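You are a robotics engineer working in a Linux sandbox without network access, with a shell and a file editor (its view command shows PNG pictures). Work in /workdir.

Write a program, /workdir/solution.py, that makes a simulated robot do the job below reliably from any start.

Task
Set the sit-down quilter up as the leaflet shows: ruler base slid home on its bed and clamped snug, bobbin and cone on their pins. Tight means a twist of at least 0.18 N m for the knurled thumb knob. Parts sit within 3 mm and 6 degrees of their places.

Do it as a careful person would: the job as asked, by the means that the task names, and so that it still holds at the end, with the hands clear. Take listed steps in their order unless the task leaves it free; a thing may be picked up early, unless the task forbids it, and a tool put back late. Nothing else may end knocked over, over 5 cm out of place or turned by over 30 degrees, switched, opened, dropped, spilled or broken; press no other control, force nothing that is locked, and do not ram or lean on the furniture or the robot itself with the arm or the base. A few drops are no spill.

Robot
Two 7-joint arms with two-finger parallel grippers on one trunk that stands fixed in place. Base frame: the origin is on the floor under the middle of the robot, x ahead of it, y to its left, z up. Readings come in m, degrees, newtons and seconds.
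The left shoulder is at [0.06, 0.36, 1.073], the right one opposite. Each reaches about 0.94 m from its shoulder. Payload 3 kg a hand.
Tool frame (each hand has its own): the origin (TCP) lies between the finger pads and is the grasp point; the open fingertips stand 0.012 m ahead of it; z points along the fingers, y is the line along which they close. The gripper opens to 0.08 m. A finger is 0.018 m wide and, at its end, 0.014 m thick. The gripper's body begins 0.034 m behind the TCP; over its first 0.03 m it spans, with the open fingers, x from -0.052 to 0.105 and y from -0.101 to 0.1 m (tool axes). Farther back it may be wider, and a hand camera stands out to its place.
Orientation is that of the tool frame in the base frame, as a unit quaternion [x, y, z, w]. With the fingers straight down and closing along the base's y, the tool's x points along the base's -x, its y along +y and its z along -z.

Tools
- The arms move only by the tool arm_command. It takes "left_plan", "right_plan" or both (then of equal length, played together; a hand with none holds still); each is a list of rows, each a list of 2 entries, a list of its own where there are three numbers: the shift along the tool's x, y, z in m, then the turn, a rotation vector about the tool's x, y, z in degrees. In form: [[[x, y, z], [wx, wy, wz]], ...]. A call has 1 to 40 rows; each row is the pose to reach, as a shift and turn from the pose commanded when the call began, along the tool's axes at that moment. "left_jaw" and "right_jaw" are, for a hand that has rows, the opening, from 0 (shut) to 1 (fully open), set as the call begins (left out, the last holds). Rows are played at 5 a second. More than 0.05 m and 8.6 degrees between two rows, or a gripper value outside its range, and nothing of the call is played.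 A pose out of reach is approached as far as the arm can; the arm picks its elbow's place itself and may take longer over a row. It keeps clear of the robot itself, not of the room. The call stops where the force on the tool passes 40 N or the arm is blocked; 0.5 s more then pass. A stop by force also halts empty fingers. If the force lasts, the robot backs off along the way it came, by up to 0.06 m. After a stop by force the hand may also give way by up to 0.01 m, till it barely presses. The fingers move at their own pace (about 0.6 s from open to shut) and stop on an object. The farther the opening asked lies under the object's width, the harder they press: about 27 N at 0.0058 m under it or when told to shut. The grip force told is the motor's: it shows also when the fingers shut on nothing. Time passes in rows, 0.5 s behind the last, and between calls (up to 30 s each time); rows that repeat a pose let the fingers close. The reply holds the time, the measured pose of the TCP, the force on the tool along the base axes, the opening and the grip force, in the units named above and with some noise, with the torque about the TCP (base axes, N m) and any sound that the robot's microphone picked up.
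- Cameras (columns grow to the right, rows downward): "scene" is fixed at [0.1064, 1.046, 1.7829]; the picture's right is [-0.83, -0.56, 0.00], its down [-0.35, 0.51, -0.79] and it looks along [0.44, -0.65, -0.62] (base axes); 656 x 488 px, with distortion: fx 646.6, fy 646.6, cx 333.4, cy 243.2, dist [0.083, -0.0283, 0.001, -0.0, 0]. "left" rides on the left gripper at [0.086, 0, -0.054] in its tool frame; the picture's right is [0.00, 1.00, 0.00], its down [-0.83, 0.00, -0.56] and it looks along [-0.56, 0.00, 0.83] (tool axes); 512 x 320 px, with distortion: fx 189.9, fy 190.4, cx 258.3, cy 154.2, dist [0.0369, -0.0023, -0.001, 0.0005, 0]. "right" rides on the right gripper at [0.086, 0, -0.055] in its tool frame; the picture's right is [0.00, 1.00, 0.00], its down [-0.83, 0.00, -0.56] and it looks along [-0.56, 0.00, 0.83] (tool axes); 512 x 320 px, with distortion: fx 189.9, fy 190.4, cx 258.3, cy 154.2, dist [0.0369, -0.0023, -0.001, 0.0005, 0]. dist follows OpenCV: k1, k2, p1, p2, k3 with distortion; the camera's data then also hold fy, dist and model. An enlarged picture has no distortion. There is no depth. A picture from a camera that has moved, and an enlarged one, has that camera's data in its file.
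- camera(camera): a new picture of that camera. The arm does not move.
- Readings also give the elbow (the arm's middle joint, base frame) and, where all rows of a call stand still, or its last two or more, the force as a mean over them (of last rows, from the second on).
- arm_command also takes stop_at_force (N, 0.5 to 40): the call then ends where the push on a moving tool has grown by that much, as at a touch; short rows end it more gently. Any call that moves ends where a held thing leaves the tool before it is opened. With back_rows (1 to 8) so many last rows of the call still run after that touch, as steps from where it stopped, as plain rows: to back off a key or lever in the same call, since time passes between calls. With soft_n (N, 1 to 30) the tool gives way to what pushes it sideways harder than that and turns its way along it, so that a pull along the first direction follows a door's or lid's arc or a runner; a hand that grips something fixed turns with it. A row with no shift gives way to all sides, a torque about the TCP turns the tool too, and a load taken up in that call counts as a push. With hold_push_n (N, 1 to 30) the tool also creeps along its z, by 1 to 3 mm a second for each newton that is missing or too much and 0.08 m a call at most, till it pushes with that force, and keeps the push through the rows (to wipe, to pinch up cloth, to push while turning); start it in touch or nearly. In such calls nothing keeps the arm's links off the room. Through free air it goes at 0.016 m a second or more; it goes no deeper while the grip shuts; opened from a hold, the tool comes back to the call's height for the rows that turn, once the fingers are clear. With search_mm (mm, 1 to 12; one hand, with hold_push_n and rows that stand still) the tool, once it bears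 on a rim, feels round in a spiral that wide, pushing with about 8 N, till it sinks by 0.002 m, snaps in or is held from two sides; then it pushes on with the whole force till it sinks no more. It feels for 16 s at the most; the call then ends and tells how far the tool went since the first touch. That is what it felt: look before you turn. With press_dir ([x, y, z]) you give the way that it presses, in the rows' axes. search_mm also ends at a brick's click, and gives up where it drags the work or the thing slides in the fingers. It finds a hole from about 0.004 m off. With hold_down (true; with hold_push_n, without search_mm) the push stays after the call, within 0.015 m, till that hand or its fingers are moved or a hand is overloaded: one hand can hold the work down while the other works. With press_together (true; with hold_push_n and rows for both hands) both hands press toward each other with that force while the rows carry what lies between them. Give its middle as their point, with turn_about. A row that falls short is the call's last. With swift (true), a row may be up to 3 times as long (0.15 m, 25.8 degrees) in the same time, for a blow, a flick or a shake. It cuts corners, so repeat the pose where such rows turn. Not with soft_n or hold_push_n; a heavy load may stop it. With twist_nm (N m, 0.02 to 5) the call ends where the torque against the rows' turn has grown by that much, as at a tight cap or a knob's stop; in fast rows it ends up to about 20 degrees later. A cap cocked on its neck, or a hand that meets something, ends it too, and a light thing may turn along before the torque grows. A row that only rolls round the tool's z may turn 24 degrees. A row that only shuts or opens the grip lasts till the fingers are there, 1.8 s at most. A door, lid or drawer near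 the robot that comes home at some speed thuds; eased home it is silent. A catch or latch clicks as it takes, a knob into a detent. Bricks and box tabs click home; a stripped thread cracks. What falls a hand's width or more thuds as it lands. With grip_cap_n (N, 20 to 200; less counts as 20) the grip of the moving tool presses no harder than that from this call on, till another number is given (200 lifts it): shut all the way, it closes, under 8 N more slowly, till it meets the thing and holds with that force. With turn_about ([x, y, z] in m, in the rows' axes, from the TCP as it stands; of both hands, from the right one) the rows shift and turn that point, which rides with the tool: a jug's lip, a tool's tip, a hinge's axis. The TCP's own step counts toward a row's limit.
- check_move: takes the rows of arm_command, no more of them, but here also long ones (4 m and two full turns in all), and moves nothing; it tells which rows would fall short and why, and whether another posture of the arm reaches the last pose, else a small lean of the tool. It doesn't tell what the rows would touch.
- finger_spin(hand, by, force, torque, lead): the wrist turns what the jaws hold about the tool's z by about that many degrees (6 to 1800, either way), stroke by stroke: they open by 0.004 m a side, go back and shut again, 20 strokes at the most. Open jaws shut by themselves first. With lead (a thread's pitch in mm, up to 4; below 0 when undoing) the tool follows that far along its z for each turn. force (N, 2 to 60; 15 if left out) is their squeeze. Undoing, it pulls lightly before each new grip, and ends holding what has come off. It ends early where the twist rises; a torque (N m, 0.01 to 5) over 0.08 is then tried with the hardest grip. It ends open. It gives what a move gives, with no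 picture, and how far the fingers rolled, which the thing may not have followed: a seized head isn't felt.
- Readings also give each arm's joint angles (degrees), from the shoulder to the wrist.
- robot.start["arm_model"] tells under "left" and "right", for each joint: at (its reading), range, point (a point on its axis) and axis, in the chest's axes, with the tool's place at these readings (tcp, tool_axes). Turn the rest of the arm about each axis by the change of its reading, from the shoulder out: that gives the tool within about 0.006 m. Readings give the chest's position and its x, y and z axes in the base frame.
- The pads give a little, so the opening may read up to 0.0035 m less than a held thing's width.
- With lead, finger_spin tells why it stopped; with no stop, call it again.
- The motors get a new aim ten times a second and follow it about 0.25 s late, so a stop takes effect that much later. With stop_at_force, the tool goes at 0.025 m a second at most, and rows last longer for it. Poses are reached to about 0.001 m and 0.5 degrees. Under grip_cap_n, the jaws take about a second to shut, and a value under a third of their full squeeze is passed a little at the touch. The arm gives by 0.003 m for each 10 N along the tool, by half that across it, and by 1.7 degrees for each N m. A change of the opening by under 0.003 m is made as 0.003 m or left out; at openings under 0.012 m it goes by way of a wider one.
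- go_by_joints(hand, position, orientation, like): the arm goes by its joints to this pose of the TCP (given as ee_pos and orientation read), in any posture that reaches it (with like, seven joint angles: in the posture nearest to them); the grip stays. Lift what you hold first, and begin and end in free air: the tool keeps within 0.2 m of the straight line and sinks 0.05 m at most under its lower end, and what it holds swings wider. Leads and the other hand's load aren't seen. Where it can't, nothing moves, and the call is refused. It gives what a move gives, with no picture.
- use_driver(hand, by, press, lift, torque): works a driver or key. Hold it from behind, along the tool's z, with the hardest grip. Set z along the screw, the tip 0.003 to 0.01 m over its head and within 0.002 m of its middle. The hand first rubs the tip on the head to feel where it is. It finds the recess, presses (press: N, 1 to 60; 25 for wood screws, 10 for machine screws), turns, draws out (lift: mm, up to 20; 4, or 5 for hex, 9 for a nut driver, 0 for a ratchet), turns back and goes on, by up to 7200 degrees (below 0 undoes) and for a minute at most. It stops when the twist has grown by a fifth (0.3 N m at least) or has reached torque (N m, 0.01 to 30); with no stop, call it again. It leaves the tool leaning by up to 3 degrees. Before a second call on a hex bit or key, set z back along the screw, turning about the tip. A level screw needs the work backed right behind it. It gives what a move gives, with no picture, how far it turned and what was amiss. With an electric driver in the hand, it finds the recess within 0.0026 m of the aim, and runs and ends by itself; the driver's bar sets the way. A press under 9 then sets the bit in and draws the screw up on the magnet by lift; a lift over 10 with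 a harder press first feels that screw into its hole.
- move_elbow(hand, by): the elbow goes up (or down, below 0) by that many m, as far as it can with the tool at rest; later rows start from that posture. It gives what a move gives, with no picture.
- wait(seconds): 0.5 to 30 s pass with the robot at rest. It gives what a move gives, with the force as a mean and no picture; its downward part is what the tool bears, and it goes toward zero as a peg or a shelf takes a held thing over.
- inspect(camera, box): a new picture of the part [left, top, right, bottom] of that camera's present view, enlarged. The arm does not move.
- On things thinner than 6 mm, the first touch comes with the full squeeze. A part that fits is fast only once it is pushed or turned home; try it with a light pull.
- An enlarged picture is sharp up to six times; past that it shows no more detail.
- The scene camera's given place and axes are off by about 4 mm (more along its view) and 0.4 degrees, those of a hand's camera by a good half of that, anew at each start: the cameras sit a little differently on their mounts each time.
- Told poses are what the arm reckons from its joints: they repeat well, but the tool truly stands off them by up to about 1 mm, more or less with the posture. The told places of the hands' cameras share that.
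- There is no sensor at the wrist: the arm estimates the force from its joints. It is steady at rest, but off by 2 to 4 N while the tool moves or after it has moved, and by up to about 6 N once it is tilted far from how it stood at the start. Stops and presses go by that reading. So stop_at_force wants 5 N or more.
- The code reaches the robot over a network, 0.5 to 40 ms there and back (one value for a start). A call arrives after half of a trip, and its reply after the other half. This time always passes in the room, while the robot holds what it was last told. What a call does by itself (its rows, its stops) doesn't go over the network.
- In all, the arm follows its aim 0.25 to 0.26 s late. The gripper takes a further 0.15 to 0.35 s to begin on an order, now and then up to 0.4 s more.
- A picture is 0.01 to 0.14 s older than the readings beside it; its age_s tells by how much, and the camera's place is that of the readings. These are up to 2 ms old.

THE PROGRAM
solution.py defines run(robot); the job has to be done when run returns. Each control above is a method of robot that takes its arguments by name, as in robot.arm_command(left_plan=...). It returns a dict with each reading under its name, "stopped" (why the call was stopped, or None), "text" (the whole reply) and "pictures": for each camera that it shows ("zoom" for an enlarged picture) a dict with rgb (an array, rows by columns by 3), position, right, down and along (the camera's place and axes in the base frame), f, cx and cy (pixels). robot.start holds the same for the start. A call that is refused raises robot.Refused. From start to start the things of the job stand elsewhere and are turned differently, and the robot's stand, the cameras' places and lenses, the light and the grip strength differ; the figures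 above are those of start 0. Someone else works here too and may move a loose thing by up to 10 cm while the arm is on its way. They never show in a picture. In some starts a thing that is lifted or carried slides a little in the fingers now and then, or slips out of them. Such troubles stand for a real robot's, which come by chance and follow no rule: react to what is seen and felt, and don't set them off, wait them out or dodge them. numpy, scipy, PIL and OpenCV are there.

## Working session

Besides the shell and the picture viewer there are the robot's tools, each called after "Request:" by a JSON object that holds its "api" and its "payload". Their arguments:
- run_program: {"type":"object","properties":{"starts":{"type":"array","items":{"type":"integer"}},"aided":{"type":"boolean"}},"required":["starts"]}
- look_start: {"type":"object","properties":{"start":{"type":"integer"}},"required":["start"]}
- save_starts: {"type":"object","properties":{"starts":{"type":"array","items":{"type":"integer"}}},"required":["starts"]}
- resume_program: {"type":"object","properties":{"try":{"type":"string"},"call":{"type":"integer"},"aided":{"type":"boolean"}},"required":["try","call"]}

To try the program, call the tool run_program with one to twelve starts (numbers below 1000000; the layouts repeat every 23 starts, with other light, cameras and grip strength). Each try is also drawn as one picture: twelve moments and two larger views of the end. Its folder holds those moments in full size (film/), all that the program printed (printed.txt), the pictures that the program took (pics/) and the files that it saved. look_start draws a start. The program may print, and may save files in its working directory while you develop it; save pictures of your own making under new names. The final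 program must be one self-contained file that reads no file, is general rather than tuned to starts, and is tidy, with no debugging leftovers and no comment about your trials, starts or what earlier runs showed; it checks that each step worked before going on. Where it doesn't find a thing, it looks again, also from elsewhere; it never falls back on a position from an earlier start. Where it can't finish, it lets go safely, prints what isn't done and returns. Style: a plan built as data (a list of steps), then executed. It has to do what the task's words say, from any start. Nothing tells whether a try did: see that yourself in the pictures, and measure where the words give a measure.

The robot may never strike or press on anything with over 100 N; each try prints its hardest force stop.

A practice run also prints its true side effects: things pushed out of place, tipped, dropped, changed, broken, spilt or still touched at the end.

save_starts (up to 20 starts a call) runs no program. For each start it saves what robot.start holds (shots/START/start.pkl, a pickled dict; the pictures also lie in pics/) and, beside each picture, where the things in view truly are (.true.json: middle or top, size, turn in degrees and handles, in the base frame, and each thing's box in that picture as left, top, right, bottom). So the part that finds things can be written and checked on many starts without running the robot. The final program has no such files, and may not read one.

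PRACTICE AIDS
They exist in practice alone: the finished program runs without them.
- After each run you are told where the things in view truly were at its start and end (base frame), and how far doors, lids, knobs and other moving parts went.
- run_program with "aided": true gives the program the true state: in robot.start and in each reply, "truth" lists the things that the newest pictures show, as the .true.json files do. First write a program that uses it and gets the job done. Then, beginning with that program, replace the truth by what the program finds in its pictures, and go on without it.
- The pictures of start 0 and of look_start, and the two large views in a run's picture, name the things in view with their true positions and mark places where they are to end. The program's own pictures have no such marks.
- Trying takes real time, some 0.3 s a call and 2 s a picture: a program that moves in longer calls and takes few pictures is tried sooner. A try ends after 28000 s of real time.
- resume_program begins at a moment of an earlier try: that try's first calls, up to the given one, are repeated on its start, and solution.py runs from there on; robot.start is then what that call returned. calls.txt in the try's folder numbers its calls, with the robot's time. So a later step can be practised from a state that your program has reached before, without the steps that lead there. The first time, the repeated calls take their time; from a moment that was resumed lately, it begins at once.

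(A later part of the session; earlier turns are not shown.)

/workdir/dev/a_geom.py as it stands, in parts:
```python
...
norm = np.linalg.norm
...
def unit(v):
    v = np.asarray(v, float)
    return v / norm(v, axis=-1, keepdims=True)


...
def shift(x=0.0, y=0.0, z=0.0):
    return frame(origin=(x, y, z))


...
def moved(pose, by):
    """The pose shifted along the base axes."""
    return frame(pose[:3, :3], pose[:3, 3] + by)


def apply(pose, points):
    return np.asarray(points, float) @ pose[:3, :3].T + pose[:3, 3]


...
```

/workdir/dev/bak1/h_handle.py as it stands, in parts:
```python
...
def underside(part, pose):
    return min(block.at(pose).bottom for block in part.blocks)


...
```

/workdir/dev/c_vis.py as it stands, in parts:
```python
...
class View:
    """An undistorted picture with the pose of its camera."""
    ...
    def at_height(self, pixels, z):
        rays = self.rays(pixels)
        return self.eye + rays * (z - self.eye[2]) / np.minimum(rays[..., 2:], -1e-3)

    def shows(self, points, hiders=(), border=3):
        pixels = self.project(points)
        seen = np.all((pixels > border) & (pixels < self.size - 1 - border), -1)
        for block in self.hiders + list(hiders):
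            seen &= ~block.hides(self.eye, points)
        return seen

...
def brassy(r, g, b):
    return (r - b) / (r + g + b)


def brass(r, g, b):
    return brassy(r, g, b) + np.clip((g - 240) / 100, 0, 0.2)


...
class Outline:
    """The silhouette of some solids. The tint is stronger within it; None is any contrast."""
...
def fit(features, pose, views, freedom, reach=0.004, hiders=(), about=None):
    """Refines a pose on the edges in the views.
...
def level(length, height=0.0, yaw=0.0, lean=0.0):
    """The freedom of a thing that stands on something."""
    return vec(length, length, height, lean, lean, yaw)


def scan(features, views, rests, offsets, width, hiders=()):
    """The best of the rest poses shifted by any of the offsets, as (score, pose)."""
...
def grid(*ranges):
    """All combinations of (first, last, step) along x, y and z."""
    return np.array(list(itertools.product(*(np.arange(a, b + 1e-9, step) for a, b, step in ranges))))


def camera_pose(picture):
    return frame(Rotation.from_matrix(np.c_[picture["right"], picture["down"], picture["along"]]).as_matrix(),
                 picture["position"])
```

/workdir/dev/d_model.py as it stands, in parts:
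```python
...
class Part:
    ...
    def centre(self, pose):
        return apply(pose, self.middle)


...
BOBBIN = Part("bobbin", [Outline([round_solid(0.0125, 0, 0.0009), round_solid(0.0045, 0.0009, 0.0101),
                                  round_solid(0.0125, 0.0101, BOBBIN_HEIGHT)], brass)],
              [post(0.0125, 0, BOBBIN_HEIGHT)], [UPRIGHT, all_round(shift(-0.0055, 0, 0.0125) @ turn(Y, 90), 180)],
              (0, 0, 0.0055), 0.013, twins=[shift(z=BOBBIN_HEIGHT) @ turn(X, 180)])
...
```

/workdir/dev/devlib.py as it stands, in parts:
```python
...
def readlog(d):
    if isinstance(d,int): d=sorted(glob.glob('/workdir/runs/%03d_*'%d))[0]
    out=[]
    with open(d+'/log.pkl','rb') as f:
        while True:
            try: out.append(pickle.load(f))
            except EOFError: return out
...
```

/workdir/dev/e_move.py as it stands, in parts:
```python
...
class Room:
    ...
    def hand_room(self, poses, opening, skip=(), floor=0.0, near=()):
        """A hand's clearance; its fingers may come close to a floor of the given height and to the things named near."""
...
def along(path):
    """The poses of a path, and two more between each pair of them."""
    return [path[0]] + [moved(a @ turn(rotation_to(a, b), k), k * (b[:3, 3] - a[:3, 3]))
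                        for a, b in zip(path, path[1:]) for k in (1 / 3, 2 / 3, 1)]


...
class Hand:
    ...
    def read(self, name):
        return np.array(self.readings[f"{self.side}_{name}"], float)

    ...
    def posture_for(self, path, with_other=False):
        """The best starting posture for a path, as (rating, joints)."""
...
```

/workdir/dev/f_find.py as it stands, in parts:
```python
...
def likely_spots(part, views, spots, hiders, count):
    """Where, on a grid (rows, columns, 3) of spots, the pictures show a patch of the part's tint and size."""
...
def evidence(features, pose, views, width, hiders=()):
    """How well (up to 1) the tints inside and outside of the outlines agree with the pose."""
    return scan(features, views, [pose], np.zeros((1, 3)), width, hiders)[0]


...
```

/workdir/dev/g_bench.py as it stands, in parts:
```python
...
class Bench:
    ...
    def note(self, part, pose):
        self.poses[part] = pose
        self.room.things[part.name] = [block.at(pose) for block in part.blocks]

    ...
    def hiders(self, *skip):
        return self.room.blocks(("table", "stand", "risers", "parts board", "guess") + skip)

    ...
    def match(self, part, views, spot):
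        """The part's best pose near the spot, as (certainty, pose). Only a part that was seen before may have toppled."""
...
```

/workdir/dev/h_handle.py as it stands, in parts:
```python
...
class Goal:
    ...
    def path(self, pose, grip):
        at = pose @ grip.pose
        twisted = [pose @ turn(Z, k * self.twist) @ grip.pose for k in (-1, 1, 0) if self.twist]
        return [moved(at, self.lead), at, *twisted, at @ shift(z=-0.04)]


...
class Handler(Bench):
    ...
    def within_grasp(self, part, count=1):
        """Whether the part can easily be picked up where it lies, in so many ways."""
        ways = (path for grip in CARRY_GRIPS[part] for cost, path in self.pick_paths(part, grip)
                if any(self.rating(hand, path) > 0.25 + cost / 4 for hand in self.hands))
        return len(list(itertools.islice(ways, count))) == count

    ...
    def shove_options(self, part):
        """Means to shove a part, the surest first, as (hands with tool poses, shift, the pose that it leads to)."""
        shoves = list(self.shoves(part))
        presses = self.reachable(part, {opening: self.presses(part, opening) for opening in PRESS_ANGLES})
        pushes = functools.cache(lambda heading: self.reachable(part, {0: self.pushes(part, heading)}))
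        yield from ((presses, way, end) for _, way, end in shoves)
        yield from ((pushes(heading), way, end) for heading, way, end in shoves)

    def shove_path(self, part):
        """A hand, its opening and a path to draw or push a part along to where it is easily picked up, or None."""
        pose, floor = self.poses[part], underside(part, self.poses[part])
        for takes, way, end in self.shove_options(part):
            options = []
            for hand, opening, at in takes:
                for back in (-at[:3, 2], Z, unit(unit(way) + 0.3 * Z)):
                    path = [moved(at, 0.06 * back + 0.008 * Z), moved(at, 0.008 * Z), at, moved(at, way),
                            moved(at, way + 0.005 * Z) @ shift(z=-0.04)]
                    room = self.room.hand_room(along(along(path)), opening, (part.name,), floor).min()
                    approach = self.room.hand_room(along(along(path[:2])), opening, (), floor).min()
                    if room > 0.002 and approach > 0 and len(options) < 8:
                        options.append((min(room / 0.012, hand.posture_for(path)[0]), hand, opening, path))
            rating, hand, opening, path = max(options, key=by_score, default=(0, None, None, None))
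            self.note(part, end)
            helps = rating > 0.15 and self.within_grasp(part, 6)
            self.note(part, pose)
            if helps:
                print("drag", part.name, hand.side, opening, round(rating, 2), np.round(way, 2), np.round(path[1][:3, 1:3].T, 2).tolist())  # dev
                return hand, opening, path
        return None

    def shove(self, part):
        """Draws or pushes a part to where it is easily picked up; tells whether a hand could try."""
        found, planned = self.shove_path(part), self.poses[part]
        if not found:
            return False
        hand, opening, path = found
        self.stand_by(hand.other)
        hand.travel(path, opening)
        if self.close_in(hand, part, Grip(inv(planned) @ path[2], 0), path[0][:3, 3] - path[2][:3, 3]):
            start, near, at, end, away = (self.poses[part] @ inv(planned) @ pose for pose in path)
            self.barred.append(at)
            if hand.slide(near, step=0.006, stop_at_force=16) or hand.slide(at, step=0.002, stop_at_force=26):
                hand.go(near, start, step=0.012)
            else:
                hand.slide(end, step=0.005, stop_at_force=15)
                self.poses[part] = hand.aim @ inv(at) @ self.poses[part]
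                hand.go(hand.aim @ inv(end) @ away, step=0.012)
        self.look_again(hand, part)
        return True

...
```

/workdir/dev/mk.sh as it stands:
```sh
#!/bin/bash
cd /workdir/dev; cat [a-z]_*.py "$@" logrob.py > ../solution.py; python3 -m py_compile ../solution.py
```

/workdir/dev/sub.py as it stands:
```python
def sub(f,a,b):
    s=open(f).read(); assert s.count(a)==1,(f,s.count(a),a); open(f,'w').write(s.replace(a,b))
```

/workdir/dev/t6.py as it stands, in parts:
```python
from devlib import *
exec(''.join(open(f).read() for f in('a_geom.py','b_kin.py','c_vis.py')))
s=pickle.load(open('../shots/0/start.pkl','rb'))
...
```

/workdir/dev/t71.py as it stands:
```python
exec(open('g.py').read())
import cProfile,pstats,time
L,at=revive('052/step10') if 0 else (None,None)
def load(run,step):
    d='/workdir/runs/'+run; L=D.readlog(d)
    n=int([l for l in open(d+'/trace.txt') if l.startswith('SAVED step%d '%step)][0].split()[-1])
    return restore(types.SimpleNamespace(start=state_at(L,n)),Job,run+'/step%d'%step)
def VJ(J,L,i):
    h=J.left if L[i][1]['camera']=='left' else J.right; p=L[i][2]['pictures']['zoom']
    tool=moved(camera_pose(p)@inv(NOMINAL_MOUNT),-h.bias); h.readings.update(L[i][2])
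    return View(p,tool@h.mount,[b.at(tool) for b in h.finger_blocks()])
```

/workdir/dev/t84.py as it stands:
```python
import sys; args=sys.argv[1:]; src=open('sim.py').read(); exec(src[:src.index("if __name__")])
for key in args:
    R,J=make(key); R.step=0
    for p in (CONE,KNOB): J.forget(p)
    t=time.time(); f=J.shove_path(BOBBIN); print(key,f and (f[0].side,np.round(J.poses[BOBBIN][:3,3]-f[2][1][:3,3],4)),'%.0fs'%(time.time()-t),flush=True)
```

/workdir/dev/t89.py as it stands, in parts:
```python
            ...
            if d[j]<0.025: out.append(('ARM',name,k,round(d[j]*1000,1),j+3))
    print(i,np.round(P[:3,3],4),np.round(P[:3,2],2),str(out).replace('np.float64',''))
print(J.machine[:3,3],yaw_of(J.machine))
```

View /workdir/pics/a.png

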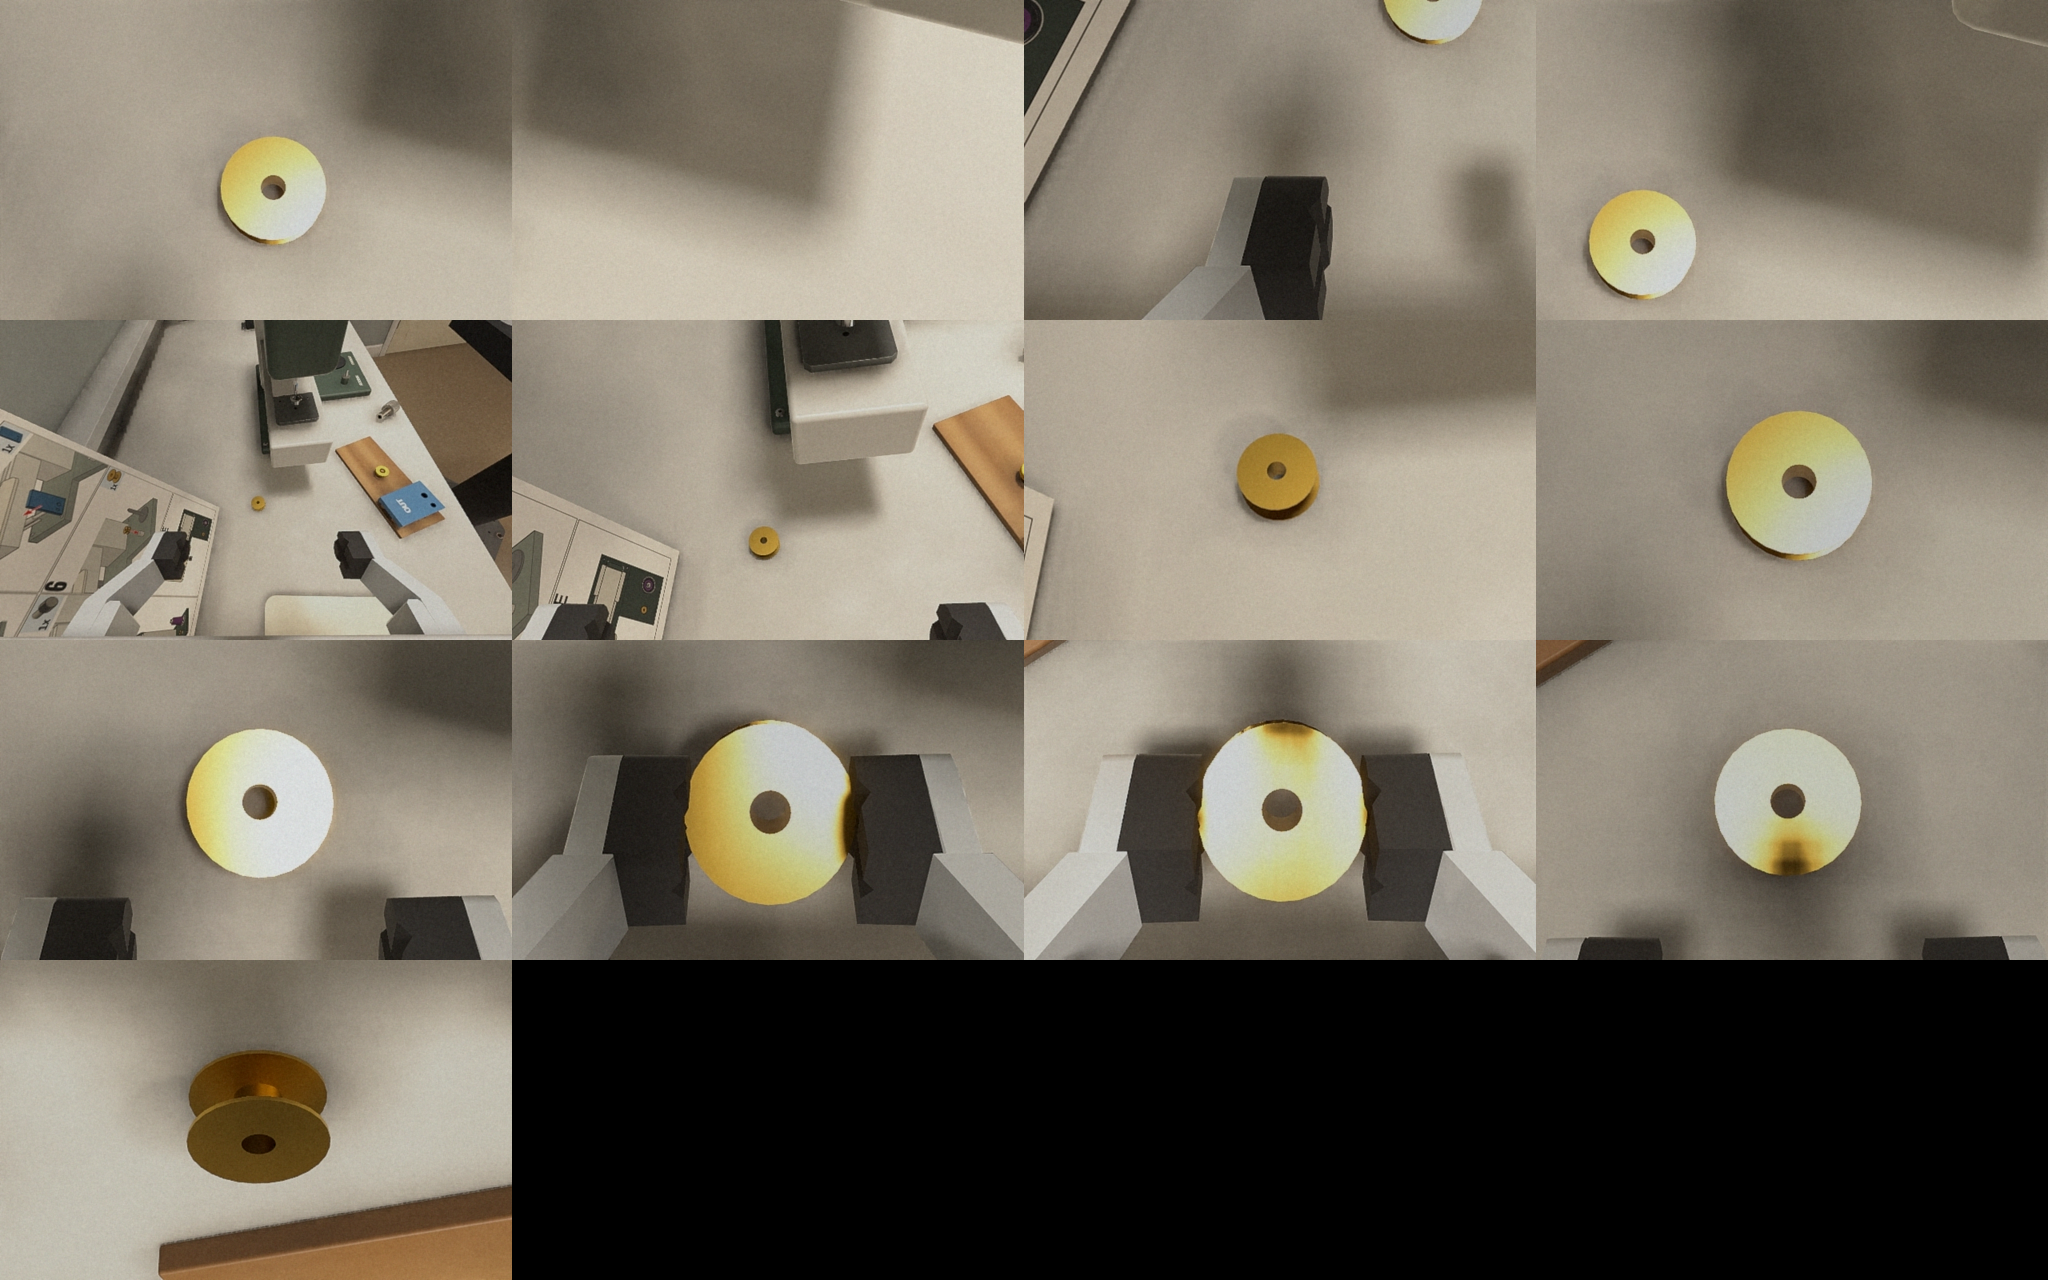

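```bash
cd /workdir/runs; grep -h -E "close bobbin|confirm bobbin" 0[4-6]*/trace.txt | wc -l; grep -E "close bobbin|confirm bobbin" 0[4-6]*/trace.txt | awk '$4<0.7||$5<0.6' | cut -c1-70 | head -50; ls */log.pkl | wc -l; df -h /workdir | tail -1
```

```text
287
043_start10/trace.txt:  close bobbin 0.04 0.01 [-0.002  -0.0011 -0.   
043_start3/trace.txt:  close bobbin 0.58 1.0 [ 0.0002 -0.0003 -0.0006]
043_start8/trace.txt:  close bobbin 0.69 0.8 [-0.0001  0.      0.0005]
043_start8/trace.txt:  close bobbin 0.64 0.04 [-0.0001  0.0001  0.0007
043_start8/trace.txt:  close bobbin 0.74 0.0 [-0.      0.0001  0.0005]
043_start8/trace.txt:  close bobbin 0.69 0.0 [-0.0001  0.0001  0.0004]
043_start8/trace.txt:  close bobbin 0.59 0.0 [-0.0001  0.0001  0.0006]
043_start8/trace.txt:  close bobbin 0.68 0.0 [-0.      0.0001  0.0004]
043_start8/trace.txt:  close bobbin 0.63 0.0 [-0.0001  0.0001  0.0006]
043_start8/trace.txt:  close bobbin 0.73 0.0 [-0.0001  0.0001  0.0004]
043_start8/trace.txt:  close bobbin 0.73 0.0 [-0.      0.0001  0.0004]
043_start8/trace.txt:  close bobbin 0.62 0.01 [-0.0001  0.0001  0.0006
043_start8/trace.txt:  close bobbin 0.66 0.0 [-0.0001  0.0001  0.0005]
043_start8/trace.txt:  close bobbin 0.65 0.06 [-0.0001  0.0001  0.0005
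043_start8/trace.txt:  close bobbin 0.64 0.0 [-0.0001  0.0001  0.0007]
043_start8/trace.txt:  close bobbin 0.63 0.08 [-0.0001  0.0001  0.0005
043_start8/trace.txt:  close bobbin 0.65 0.0 [-0.0001  0.0001  0.0007]
043_start8/trace.txt:  close bobbin 0.68 0.01 [-0.0001  0.0001  0.0005
043_start8/trace.txt:  close bobbin 0.7 0.0 [-0.0001  0.0001  0.0005]
045_start3/trace.txt:  close bobbin 0.67 1.0 [0.0003 0.0002 0.    ]
045_start3/trace.txt:  close bobbin 0.56 0.97 [0.0001 0.     0.0001]
045_start8/trace.txt:  close bobbin 0.59 0.99 [0.001  0.0028 0.    ]
045_start8/trace.txt:  close bobbin 0.58 0.99 [ 0.0002 -0.0003  0.    
045_start8/trace.txt:  close bobbin 0.69 1.0 [-0.0002  0.0001 -0.    ]
046_start10/trace.txt:  close bobbin 0.63 1.0 [0.0003 0.0001 0.    ]
046_start10/trace.txt:  close bobbin 0.69 1.0 [-0. -0.  0.]
046_start10/trace.txt:  close bobbin 0.64 1.0 [0. 0. 0.]
046_start2/trace.txt:  close bobbin 0.68 0.47 [-0.      0.0001  0.0001
053_start10/trace.txt:  close bobbin 0.05 0.0 [-0.0015 -0.     -0.    
053_start11/trace.txt:  close bobbin 0.55 0.42 [-0.      0.0001  0.000
053_start11/trace.txt:  close bobbin 0.92 0.58 [0.0009 0.0009 0.0012]
053_start11/trace.txt:  close bobbin 0.67 0.91 [ 0.     -0.0001  0.000
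053_start3/trace.txt:  close bobbin 0.68 1.0 [ 0.0003 -0.0003 -0.0006]
053_start4/trace.txt:  close bobbin 0.51 0.0 [-0.      0.      0.0001]
055_start28/trace.txt:  close bobbin 0.08 0.01 [-0.0008  0.0007  0.   
056_start26/trace.txt:  close bobbin 0.69 1.0 [ 0.0001 -0.0002 -0.0004
058_start26/trace.txt:  close bobbin 0.66 0.99 [ 0.0002 -0.0001 -0.000
058_start31/trace.txt:  close bobbin 0.64 0.88 [-0.      0.      0.000
058_start31/trace.txt:  close bobbin 0.87 0.27 [ 0.0001 -0.     -0.000
059_start95/trace.txt:  close bobbin 0.58 0.31 [0.0002 0.0007 0.0003]
059_start95/trace.txt:  close bobbin 0.5 0.0 [-0.0002 -0.0001  0.0005]
059_start95/trace.txt:  close bobbin 0.56 0.23 [-0.0008  0.0009  0.000
059_start95/trace.txt:  close bobbin 0.55 0.0 [-0.0002  0.0001  0.0009
059_start95/trace.txt:  confirm bobbin 0.41 0.0 [0.3 0.3 0.1] [ 0.6 -1
060_start95/trace.txt:  close bobbin 0.6 0.28 [0.0003 0.0001 0.0003]
060_start95/trace.txt:  close bobbin 0.45 0.0 [-0.0001  0.0001  0.0007
060_start95/trace.txt:  close bobbin 0.61 0.24 [-0.0008  0.0011  0.000
060_start95/trace.txt:  close bobbin 0.54 0.0 [-0.0002 -0.      0.0005
060_start95/trace.txt:  confirm bobbin 0.41 0.0 [-0.1  0.8  0. ] [ 0.4
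108
/dev/vda        252G  7.4G   74G  10% /
```

```bash
cd /workdir/dev; cat devlib.py | head -30; cat > t94.py <<'EOF'
exec(open('t71.py').read())
import glob,re,os
out=[]
for d in sorted(glob.glob('/workdir/runs/0[4-6]*_start*')):
    if not os.path.exists(d+'/log.pkl') or not os.path.exists(d+'/trace.txt'): continue
    lines=open(d+'/trace.txt').read().split('\n'); want=[]; last=0
    for l in lines:
        m=re.match(r'\[(\d+)\]',l)
        if m: last=int(m.group(1))
        if re.match(r' +(close|confirm) bobbin',l): want.append((last+1,l[:30]))
    if not want: continue
    try: L=D.readlog(d)
    except Exception as e: continue
    for i,l in want[:10]:
        if i<len(L) and L[i][0]=='inspect':
            p=L[i][2]['pictures']['zoom']; out.append((os.path.basename(d),i,l,{k:p[k] for k in ('rgb','f','cx','cy','position','right','down','along')}))
    del L
pickle.dump(out,open('/tmp/bob.pkl','wb')); print(len(out))
EOF
timeout 570 python3 t94.py
```

```text
import pickle,glob,numpy as np
def readlog(d):
    if isinstance(d,int): d=sorted(glob.glob('/workdir/runs/%03d_*'%d))[0]
    out=[]
    with open(d+'/log.pkl','rb') as f:
        while True:
            try: out.append(pickle.load(f))
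            except EOFError: return out
def grid(ims,cols,name='a'):
    from PIL import Image
    h=max(i.shape[0] for i in ims); w=max(i.shape[1] for i in ims)
    M=np.zeros((h*((len(ims)+cols-1)//cols),w*cols,3),np.uint8)
    for k,i in enumerate(ims): M[h*(k//cols):h*(k//cols)+i.shape[0],w*(k%cols):w*(k%cols)+i.shape[1]]=i if i.ndim==3 else i[...,None]
    Image.fromarray(M).save('/workdir/pics/%s.png'%name)
np.set_printoptions(precision=4,suppress=True,linewidth=160)
import cv2
def draw(G,view,features,pose,hiders=(),k=1,im=None):
    im=cv2.resize(view.rgb.astype(np.uint8),None,fx=k,fy=k,interpolation=cv2.INTER_CUBIC) if im is None else im
    for f in features:
        p,n=G['visible_edges'](f,pose,view,4,hiders)
        for u in (view.project(G['apply'](pose,p))+0.5)*k-0.5:
            im[int(round(u[1])),int(round(u[0]))]=(255,0,0)
            if k>1: im[int(round(u[1]))+1,int(round(u[0]))]=(255,0,0)
    return im
def toolpose(G,r,h): return G['frame'](G['Rotation'].from_quat(r[h+'_orientation']).as_matrix(),r[h+'_ee_pos'])

show=grid
228
```

```bash
cd /workdir/dev; cat > t95.py <<'EOF'
exec(open('t71.py').read())
P=pickle.load(open('/tmp/bob.pkl','rb'))
def t_old(r,g,b): return brassy(r,g,b)+np.clip((g-240)/100,0,0.2)
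def mk(k,pc,cap=0.2,w=100):
    def t(r,g,b): return brassy(r,g,b)+np.clip((g-min(240,k*np.percentile(g,pc)))/w,0,cap)
    return t
def t_lin(r,g,b): return brassy(r,g,b)+0.3*np.maximum(np.log(g/np.percentile(g,70)),0)
def t_l2(r,g,b): return brassy(r,g,b)+0.8*np.clip(g/np.percentile(g,70)-1.05,0,0.3)
T=dict(old=t_old,a=mk(1.1,75),lin=t_lin,l2=t_l2)
res=[]
for run,i,l,p in P:
    v=View(p,camera_pose(p)); z=0.7455 if 'close' in l else None
    if z is None: continue
    c=v.at_height(v.size/2,z); row=[]
    for n,t in T.items():
        F=[Outline(BOBBIN.features[0].solids,t)]
        s,pose=scan([Outline(BOBBIN.features[0].solids,None)],[v],[shift(c[0],c[1],0.74)],grid((-0.006,0.006,0.001),(-0.006,0.006,0.001),(0,0,1)),0.001)
        pose,sh=fit(F,pose,[v],level(0.006,0.001,4),0.006); row+=[sh,evidence(F,pose,[v],0.0015)]
    res.append(row)
    if min(row)<0.75: print(run,i,l[15:26],np.round(row,2))
res=np.array(res); print(len(res),res.mean(0),np.percentile(res,10,axis=0))
EOF
timeout 570 python3 t95.py
```

```text
043_start10 352 0.04 0.01 [ [0.08 0.06 0.08 0.06 0.07 0.06 0.08 0.06]
045_start3 166 0.75 0.93 [ [0.98 0.93 0.99 0.93 0.93 0.72 0.98 0.91]
045_start3 168 0.56 0.97 [ [1.   0.97 1.   0.98 0.87 0.6  1.   0.99]
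045_start8 70 0.8 1.0 [-0 [0.6  1.   0.6  0.97 0.6  1.   0.59 0.94]
046_start10 152 0.98 1.0 [  [0.66 1.   0.66 1.   0.66 1.   0.66 1.  ]
046_start2 52 0.68 0.47 [ [0.67 0.5  1.   1.   1.   0.91 1.   1.  ]
047_start10 156 0.98 1.0 [  [0.62 1.   0.62 1.   0.62 1.   0.62 1.  ]
052_start1 644 0.95 1.0 [- [0.6  1.   0.62 1.   0.61 1.   0.61 1.  ]
052_start1 646 0.88 1.0 [- [0.56 1.   0.56 1.   0.56 1.   0.56 1.  ]
052_start10 129 0.93 1.0 [- [0.65 1.   0.65 1.   0.65 1.   0.65 1.  ]
052_start3 147 0.98 0.62 [ [0.92 0.62 0.9  0.68 0.76 0.28 0.9  0.71]
052_start3 160 0.84 0.71 [ [0.98 0.69 0.95 0.97 0.92 0.57 0.97 0.99]
053_start10 104 0.05 0.0 [- [0.06 0.06 0.06 0.06 0.06 0.06 0.06 0.06]
053_start11 58 0.55 0.42 [ [0.67 0.44 1.   1.   1.   0.97 1.   1.  ]
053_start11 74 0.92 0.58 [ [0.97 0.56 0.9  1.   0.91 0.94 0.9  1.  ]
053_start4 53 0.98 1.0 [- [0.53 1.   0.55 0.92 0.54 0.99 0.54 0.91]
053_start4 55 0.51 0.0 [- [0.06 0.   0.06 0.   0.07 0.   0.07 0.  ]
053_start4 63 0.98 1.0 [- [0.49 1.   0.49 0.99 0.51 0.99 0.5  0.97]
053_start4 65 0.97 1.0 [- [0.42 0.97 0.42 0.82 0.42 0.9  0.42 0.79]
054_start24 741 0.99 1.0 [- [0.61 1.   0.58 1.   0.58 1.   0.58 1.  ]
054_start24 743 0.92 1.0 [- [0.55 1.   0.55 1.   0.54 1.   0.55 1.  ]
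054_start30 79 0.99 0.98 [ [1.   0.98 1.   0.98 0.55 0.42 1.   0.74]
055_start28 23 0.08 0.01 [ [0.06 0.02 0.08 0.01 0.06 0.   0.08 0.  ]
056_start26 126 0.84 1.0 [0 [0.72 1.   0.72 1.   0.71 1.   0.72 1.  ]
056_start26 134 0.81 1.0 [- [0.69 1.   0.69 1.   0.69 1.   0.69 1.  ]
056_start26 150 0.9 1.0 [-0 [0.45 1.   0.45 1.   0.46 1.   0.45 1.  ]
056_start31 62 0.98 0.99 [ [0.43 0.99 0.48 1.   0.38 0.99 0.46 1.  ]
056_start31 81 0.97 1.0 [- [0.59 1.   0.61 0.86 0.61 0.99 0.63 0.78]
056_start33 100 0.95 0.71 [ [0.48 0.71 0.49 0.75 0.48 0.73 0.48 0.73]
056_start33 102 0.97 0.7 [- [0.46 0.67 0.46 0.67 0.48 0.67 0.48 0.68]
057_start51 22 0.99 1.0 [  [0.59 1.   0.59 1.   0.59 1.   0.59 1.  ]
057_start51 24 0.97 1.0 [- [0.51 1.   0.51 1.   0.51 1.   0.51 1.  ]
058_start26 129 0.74 0.93 [ [0.44 0.86 0.49 1.   0.52 0.99 0.54 1.  ]
058_start26 137 0.94 1.0 [  [0.64 1.   0.64 1.   0.64 1.   0.64 1.  ]
058_start26 139 0.88 0.98 [ [0.52 0.95 0.51 1.   0.53 1.   0.53 1.  ]
058_start26 147 0.8 1.0 [-0 [0.53 1.   0.48 1.   0.53 1.   0.47 1.  ]
058_start26 149 0.72 0.98 [ [0.44 0.97 0.32 1.   0.37 1.   0.39 1.  ]
058_start26 172 0.86 1.0 [- [0.48 1.   0.48 1.   0.47 0.99 0.5  1.  ]
058_start26 174 0.66 0.99 [ [0.41 1.   0.44 1.   0.36 0.97 0.41 1.  ]
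058_start31 54 0.97 0.87 [ [0.99 0.85 1.   0.92 0.73 0.3  1.   0.78]
058_start31 56 0.64 0.88 [ [0.99 0.87 0.98 0.99 0.95 0.6  0.97 0.97]
058_start31 86 0.87 0.27 [ [0.99 0.28 1.   0.99 0.84 0.6  1.   0.99]
058_start33 105 0.96 1.0 [0 [0.41 1.   0.41 1.   0.42 1.   0.41 1.  ]
058_start33 107 0.89 1.0 [  [0.33 0.98 0.34 0.99 0.36 0.99 0.39 0.99]
058_start49 114 0.98 1.0 [  [0.74 1.   0.74 1.   0.74 1.   0.74 1.  ]
058_start49 116 0.99 1.0 [- [0.5  1.   0.5  1.   0.52 1.   0.5  1.  ]
059_start33 120 0.99 1.0 [0 [0.45 1.   0.46 0.99 0.45 0.99 0.46 0.99]
059_start33 122 0.9 1.0 [ 0 [0.36 0.98 0.4  0.99 0.34 0.99 0.4  1.  ]
060_start26 132 0.84 1.0 [- [0.4  1.   0.51 1.   0.49 1.   0.41 1.  ]
060_start26 134 0.74 0.99 [ [0.4  0.99 0.38 0.99 0.35 0.89 0.45 1.  ]
060_start49 120 1.0 1.0 [-0 [0.63 1.   0.63 1.   0.63 1.   0.63 1.  ]
060_start95 126 0.6 0.28 [0 [0.7  0.28 0.98 0.88 0.98 0.66 0.99 0.9 ]
060_start95 128 0.45 0.0 [- [0.45 0.   1.   0.99 0.99 0.79 1.   1.  ]
060_start95 144 0.61 0.24 [ [0.71 0.27 0.98 0.88 0.99 0.68 0.99 0.91]
060_start95 146 0.54 0.0 [- [0.45 0.   1.   0.99 0.98 0.76 1.   1.  ]
207 [0.8457 0.9418 0.8578 0.9704 0.8504 0.9483 0.8586 0.9664] [0.4878 0.9301 0.5068 0.9786 0.5203 0.8999 0.51   0.9557]
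```

```bash
cd /workdir/dev; cat > t96.py <<'EOF'
exec(open('t71.py').read())
import glob,re,os
def t_old(r,g,b): return brassy(r,g,b)+np.clip((g-240)/100,0,0.2)
def t_new(r,g,b): return brassy(r,g,b)+np.clip((g-min(240,1.1*np.percentile(g,75)))/100,0,0.2)
for d in sorted(glob.glob('/workdir/runs/05[2346]_start*'))+['/workdir/runs/060_start95']:
    run=os.path.basename(d)
    try: J=load(run,1)
    except Exception as e: print(run,'skip'); continue
    L=[]; f=open(d+'/log.pkl','rb')
    n=int([l for l in open(d+'/trace.txt') if l.startswith('SAVED step1 ')][0].split()[-1])
    for _ in range(n+1): L.append(pickle.load(f))
    xs, ys = np.meshgrid(np.arange(-0.26, 0.17, 0.004), np.arange(-0.6, 0.44, 0.004))
    spots = apply(J.machine, np.stack([xs, ys, 0 * xs + 0.0115], -1)); true=BOBBIN.centre(J.poses[BOBBIN])
    idx=[i for i in range(1,n+1) if L[i][0]=='inspect' and L[i][1]['box'][2]-L[i][1]['box'][0]>200]
    groups=[idx[:6]]+[idx[k:k+2] for k in range(6,len(idx),2)]; out=[]
    for g in groups:
        V=[VJ(J,L,i) for i in g]
        if not any(v.shows(true,J.hiders('bobbin'),10) for v in V): continue
        row=[]
        for t in (t_old,t_new):
            BOBBIN.features[0].tint=t
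            S=likely_spots(BOBBIN,V,spots,J.hiders('bobbin'),12); r=[k for k,s in enumerate(S) if norm((s-true)[:2])<0.015]
            cs=[(J.match(BOBBIN,V,s)[0],norm((s-true)[:2])<0.02) for s in S[:4]] if t is t_new else []
            row+=[r[0] if r else None]+([round(max([c for c,ok in cs if ok],default=0),2),round(max([c for c,ok in cs if not ok],default=0),2)] if cs else [])
        out.append(row)
    sys.stderr.write(run+' '+str(out).replace('np.float64','')+'\n')
EOF
timeout 575 python3 t96.py >/dev/null
```

```text
052_start1 [[0, 0, (0.97), (0.32)]]
052_start10 [[0, 0, 0.0, (0.24)]]
052_start3 [[0, 0, (0.96), (0.28)]]
052_start5 [[0, 0, (0.99), (0.3)]]
052_start6 [[0, 0, (0.94), (0.39)]]
052_start7 [[0, 0, (0.99), (0.28)]]
053_start0 [[0, 0, (0.93), (0.35)]]
053_start10 [[0, 0, 0.0, (0.26)]]
053_start11 [[0, 0, (0.89), (0.52)]]
053_start2 [[0, 0, (0.98), (0.33)]]
053_start3 [[0, 0, (0.92), (0.23)]]
053_start4 [[0, 0, (0.99), (0.27)]]
053_start5 [[0, 0, (0.99), (0.3)]]
053_start9 [[0, 0, (0.97), (0.08)]]
054_start23 [[0, 0, (0.99), (0.35)]]
054_start24 [[0, 0, (0.95), (0.26)]]
054_start26 [[0, 0, (0.99), (0.36)]]
054_start28 [[0, 0, (0.96), (0.25)]]
054_start30 [[0, 0, (0.99), (0.35)]]
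054_start31 [[1, 1, (0.94), (0.27)]]
054_start32 [[0, 0, (0.98), 0.0]]
054_start33 [[0, 0, 0.0, (0.21)]]
056_start26 [[0, 0, (0.99), (0.4)]]
056_start30 [[0, 0, (0.99), (0.29)]]
056_start31 [[1, 1, (0.93), 0.0]]
056_start33 [[0, 0, 0.0, (0.23)]]
060_start95 [[0, 0, (1.0), (0.36)]]
```

```bash
cd /workdir/dev; cat > /tmp/e.py <<'EOF'
from sub import sub
sub('c_vis.py','''    return brassy(r, g, b) + np.clip((g - 240) / 100, 0, 0.2)
''','''    """Brassy, or white with glare."""
    return brassy(r, g, b) + np.clip((g - min(240, 1.1 * np.percentile(g, 75))) / 100, 0, 0.2)
''')
s=open('h_handle.py').read()
a=s.index('    def shove_path(self, part):'); b=s.index('    def shove(self, part):')
s=s[:a]+'''    def shove_paths(self, part, takes, way, least):
        """Paths along a way that leave the hand the least room or more, as (rating, hand, opening, path)."""
        floor = underside(part, self.poses[part])
        for hand, opening, at in takes:
            for back in (-at[:3, 2], Z, unit(unit(way) + 0.3 * Z)):
                path = [moved(at, 0.06 * back + 0.008 * Z), moved(at, 0.008 * Z), at, moved(at, way),
                        moved(at, way + 0.005 * Z) @ shift(z=-0.04)]
                room = self.room.hand_room(along(along(path)), opening, (part.name,), floor).min()
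                if room > least and self.room.hand_room(along(along(path[:2])), opening, (), floor).min() > least - 0.002:
                    rating = hand.posture_for(path)[0]
                    if rating > 0.15:
                        yield min(room / 0.012, rating), hand, opening, path

    def best_shove(self, part, least):
        """A hand, its opening and a path to draw or push a part along to where it is easily picked up, or None."""
        pose = self.poses[part]
        for takes, way, end in self.shove_options(part):
            options = list(itertools.islice(self.shove_paths(part, takes, way, least), 8))
            self.note(part, end)
            helps = options and self.within_grasp(part, 6)
            self.note(part, pose)
            if helps:
                print("drag", part.name, [(o[1].side, o[2], round(float(o[0]), 2)) for o in [max(options, key=by_score)]], np.round(way, 2), least)  # dev
                return max(options, key=by_score)[1:]
        return None

'''+s[b:]
open('h_handle.py','w').write(s)
sub('h_handle.py','''        found, planned = self.shove_path(part), self.poses[part]
''','''        found, planned = self.best_shove(part, 0.002) or self.best_shove(part, -0.001), self.poses[part]
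''')
EOF
PYTHONPATH=. python3 /tmp/e.py; sed -i 's/J.shove_path(BOBBIN)/J.best_shove(BOBBIN,0.002)/' t84.py; grep -l shove_path *.py; timeout 500 python3 t84.py 3 7 8 10 2>&1 | tail -20; cat sim.py | head -60
```

```text
h_handle.py
drag bobbin [('left', 0.08, 0.43)] [0.   0.08 0.  ] 0.002
3 ('left', array([-0.0369, -0.0264, -0.0442])) 3s
drag bobbin [('left', 0.04, 1.0)] [0.   0.04 0.  ] 0.002
7 ('left', array([ 0.0237, -0.0168, -0.0349])) 2s
drag bobbin [('right', 0.04, 1.0)] [0.01 0.04 0.  ] 0.002
8 ('right', array([ 0.0057, -0.0281, -0.035 ])) 1s
drag bobbin [('right', 0.04, 0.38)] [-0.   -0.08  0.  ] 0.002
10 ('right', array([-0.0256,  0.0105, -0.0368])) 9s
"""offline kinematic dry run: python3 sim.py 0 1 r5 ..."""
exec(open('/workdir/dev/g.py').read())
import time,io,contextlib,traceback
SURVEY=pickle.load(open('/workdir/dev/survey.pkl','rb'))
class Fake:
    class Refused(Exception): pass
    def __init__(s,start): s.start=start; s.r=dict(start); s.n=0; s.grasping=True; s.width={}; s.cmd={}; s.worst=[]; s.hops=0; s.hs=[]
    def put(s,h,q,gap=None):
        P=s.J.__dict__[h].kin.tool(q)[0]
        s.r.update({h+'_ee_pos':P[:3,3],h+'_orientation':Rotation.from_matrix(P[:3,:3]).as_quat(),h+'_joint angles':q,h+'_mean force':[0,0,0]})
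    def arm_command(s,**k):
        s.n+=1; h='left' if 'left_plan' in k else 'right'; H=s.J.__dict__[h]; A=H.aim
        poses=[A@shift(*r[0])@turn(r[1],1) for r in k[h+'_plan']]
        q=H.kin.follow(H.joints,poses+poses[-1:])[0]
        if H.kin.margin(q).min()<0: s.worst.append(('LIMIT',s.step,round(H.kin.margin(q).min(),1)))
        s.put(h,q[-1])
        if h+'_jaw' in k: s.r[h+'_finger_gap']=k[h+'_jaw']*0.08 or s.width.get(h,0)*(k.get('stop_at_force') is None and len(poses)==6 and s.grasping)
        return dict(s.r,stopped='twist' if 'twist_nm' in k else None)
    def go_by_joints(s,hand,like,**k):
        s.n+=1; H=s.J.__dict__[hand]; q=np.linspace(H.joints,like,12); s.hops+=1
        if H.part:
            T=H.kin.tool(q); s.hs[-1].append(placed(T@H.seat,H.part.corners)[...,2].min(1).mean()-TABLE)
        room=H.transit_room(q) if not H.part else np.minimum(np.minimum(H.arm_room(q),H.room.hand_room(T,H.gap)),H.room.clearance(placed(T@H.seat,H.part.corners),0))
        if room.min()<0.005: s.worst.append(('NEAR',s.step,H.part and H.part.name,round(room.min()*1000)))
        s.put(hand,np.array(like)); return dict(s.r,stopped=None)
class Dry(Job):
    def close_in(s,hand,part,grip,lead): return True
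    def check_hold(s,hand): pass
    def confirm(s,*a): pass
    def look_again(s,hand,part): s.note(part,s.poses[part])
    def find(s,part): s.note(part,s.poses[part])
    def grasp(s,hand,part,grip): hand.robot.width[hand.side]=grip.width; hand.robot.hs.append([]); hand.robot.picks.append(part.name[-4:]+hand.side[0].upper()); return Job.grasp(s,hand,part,grip)
    def search(s,part,*a): s.note(part,s.poses[part]); return True
    def jaw_lean(s): return 0
    def seen_at(s,*a): return True
    def turn_knob(s,hand,grip,twist,knob,idle=False): s.knob_depth=THREAD_END; return 0.0 if idle else 0.2
Hand.look=lambda *a: types.SimpleNamespace(hiders=[])
def fit(f,pose,*a,**k): return pose,1.0
pinpoint=fit
def layout(key):
    rnd=key.startswith('r'); rng=np.random.default_rng(int(key.lstrip('r'))); s=int(key.lstrip('r'))%12
    S=SURVEY[s]; T=S['T']; M=on_plane(*S['M'][:2,3],TABLE,yaw_of(S['M']))
    c=lambda k:np.array(T[k]['centre']); jy=T['jaw']['yaw']
    P={BASE:shift(*c('base')[:2],TABLE)@turn(Z,T['base']['yaw']-90)@BASE.stances[0][0],JAW:on_plane(*c('jaw')[:2],TABLE+0.026,jy),WASHER:shift(*c('washer')[:2],TABLE+0.016),
       KNOB:shift(*c('knob')[:2],TABLE+0.008),BOBBIN:shift(*c('bobbin')[:2],TABLE),CONE:shift(*c('cone')[:2],TABLE),BOARD:on_plane(*c('jaw')[:2],TABLE,jy)}
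    if rnd:
        M2=on_plane(rng.choice([.78,.78,.83,.88]),rng.choice([0,.056,.107,.157,.208,.26,.309]),TABLE)
        P={k:M2@inv(M)@v for k,v in P.items()}; M=M2
    return s,M,P,(rng if rnd else None)
def make(key):
    s,M,P,rng=layout(key)
    R=Fake(pickle.load(open(f'/workdir/shots/{s}/start.pkl','rb'))); J=Dry(R); R.J=J; R.picks=[]
    J.place_machine(M); J.table_front=TABLE_FRONT; J.room.table_front=M[0,3]+TABLE_FRONT
    J.room.things['leaflet']=[LEAFLET.at(M@SURVEY[s]['leaflet'])]
    for p in (CONE,BOBBIN) if rng else (): del P[p]
    for p,v in P.items(): J.note(p,v)
    B=P[BOARD]
    J.note(BOARD,B); J.room.things['risers']=[b.at(B) for b in RISERS]
    for p in (CONE,BOBBIN) if rng else ():
        while True:
```

```bash
cd /workdir/dev; (timeout 560 python3 sim.py 0 1 2 3 4 5 > o1.txt 2>&1 &) ; timeout 560 python3 sim.py 6 7 8 9 10 11 > o2.txt 2>&1; sleep 20; cat o1.txt o2.txt | cut -c1-230
```

```text
0 M(0.83,0.21) bob(-212,-188) con(-147,-445) ok 12s calls 344 knobL:11x28 baseL:5x15 baseL:27x51 jawL:15x34 sherL:14x82 knobL:5x31 bbinR:3x61 coneR:4x76 
1 M(0.78,0.11) bob(-228,-199) con(-133,-458) ok 51s calls 373 knobL:8x28 jawR:16x113 baseL:6x14 baseL:22x51 jawR:14x78 sherL:14x45 knobL:5x31 bbinR:4x63 coneR:5x80 
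2 M(0.78,0.11) bob(-56,93) con(27,-556) ok 53s calls 379 knobR:9x47 jawL:4x31 baseL:4x15 baseL:22x51 jawL:9x41 sherL:13x45 knobR:12x87 bbinL:10x76 coneR:12x89 [('NEAR', 4, None, 4)]
3 M(0.78,0.11) bob(73,-53) con(-163,-187) ok 37s calls 403 coneR:11x80 knobL:9x28 bbinL:16x64 baseL:6x15 baseL:22x51 jawL:9x41 sherL:12x62 knobR:5x32 bbinR:7x66 coneR:5x80 
4 M(0.78,0.11) bob(-48,97) con(-193,-497) ok 56s calls 401 knobL:9x28 bbinL:8x43 jawR:16x86 baseL:6x15 baseL:22x51 jawR:13x83 sherL:16x85 knobL:5x31 bbinR:5x65 coneR:6x83 
5 M(0.78,0.31) bob(-186,-188) con(59,-460) ok 22s calls 390 knobL:11x35 jawL:13x66 baseL:4x15 baseL:26x51 jawR:12x77 sherR:12x61 knobL:7x26 bbinL:3x61 coneR:12x89 
6 M(0.78,0.11) bob(-75,-183) con(13,-493) ok 52s calls 407 knobR:9x28 bbinR:10x64 jawR:15x85 baseL:7x15 baseL:22x51 jawR:13x78 sherL:13x82 knobR:5x32 bbinR:9x67 coneR:12x89 [('NEAR', 1, 'bobbin', 3)]
7 M(0.78,0.11) bob(-76,-58) con(-183,-198) ok 46s calls 373 coneR:10x79 knobR:10x36 bbinR:6x41 baseL:5x14 baseL:22x51 jawL:9x57 sherL:10x61 knobL:7x26 bbinR:5x64 coneR:5x80 [('NEAR', 1, 'bobbin', 4)]
8 M(0.88,0.06) bob(-93,-206) con(-91,-516) ok 60s calls 405 knobR:10x27 bbinR:10x44 jawL:12x30 baseL:5x15 baseL:24x51 jawL:17x95 sherR:12x45 knobR:5x32 bbinR:8x67 coneR:6x83 
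9 M(0.78,0.01) bob(-96,-110) con(-161,-146) ok 12s calls 380 coneR:11x80 knobR:11x35 bbinR:2x15 baseL:4x14 baseL:24x51 jawR:12x58 sherR:12x62 knobR:7x26 bbinR:4x63 coneR:5x80 
10 M(0.78,0.16) bob(79,-376) con(-93,-197) ok 28s calls 412 coneR:8x43 knobL:9x28 jawL:5x43 baseL:4x14 baseL:22x51 jawL:8x36 sherL:15x104 knobL:5x31 bbinR:15x116 coneR:5x80 
11 M(0.78,0.11) bob(97,40) con(-40,-477) ok 63s calls 415 knobR:9x28 bbinL:9x43 jawR:13x66 baseL:6x15 baseL:22x51 jawR:12x56 sherL:14x102 knobL:5x46 bbinR:8x66 coneR:12x89 
```

```bash
cd /workdir/dev; mkdir -p bak6; cp ?_*.py bak6/; ./mk.sh x0.py
```

```text
(no output)
```

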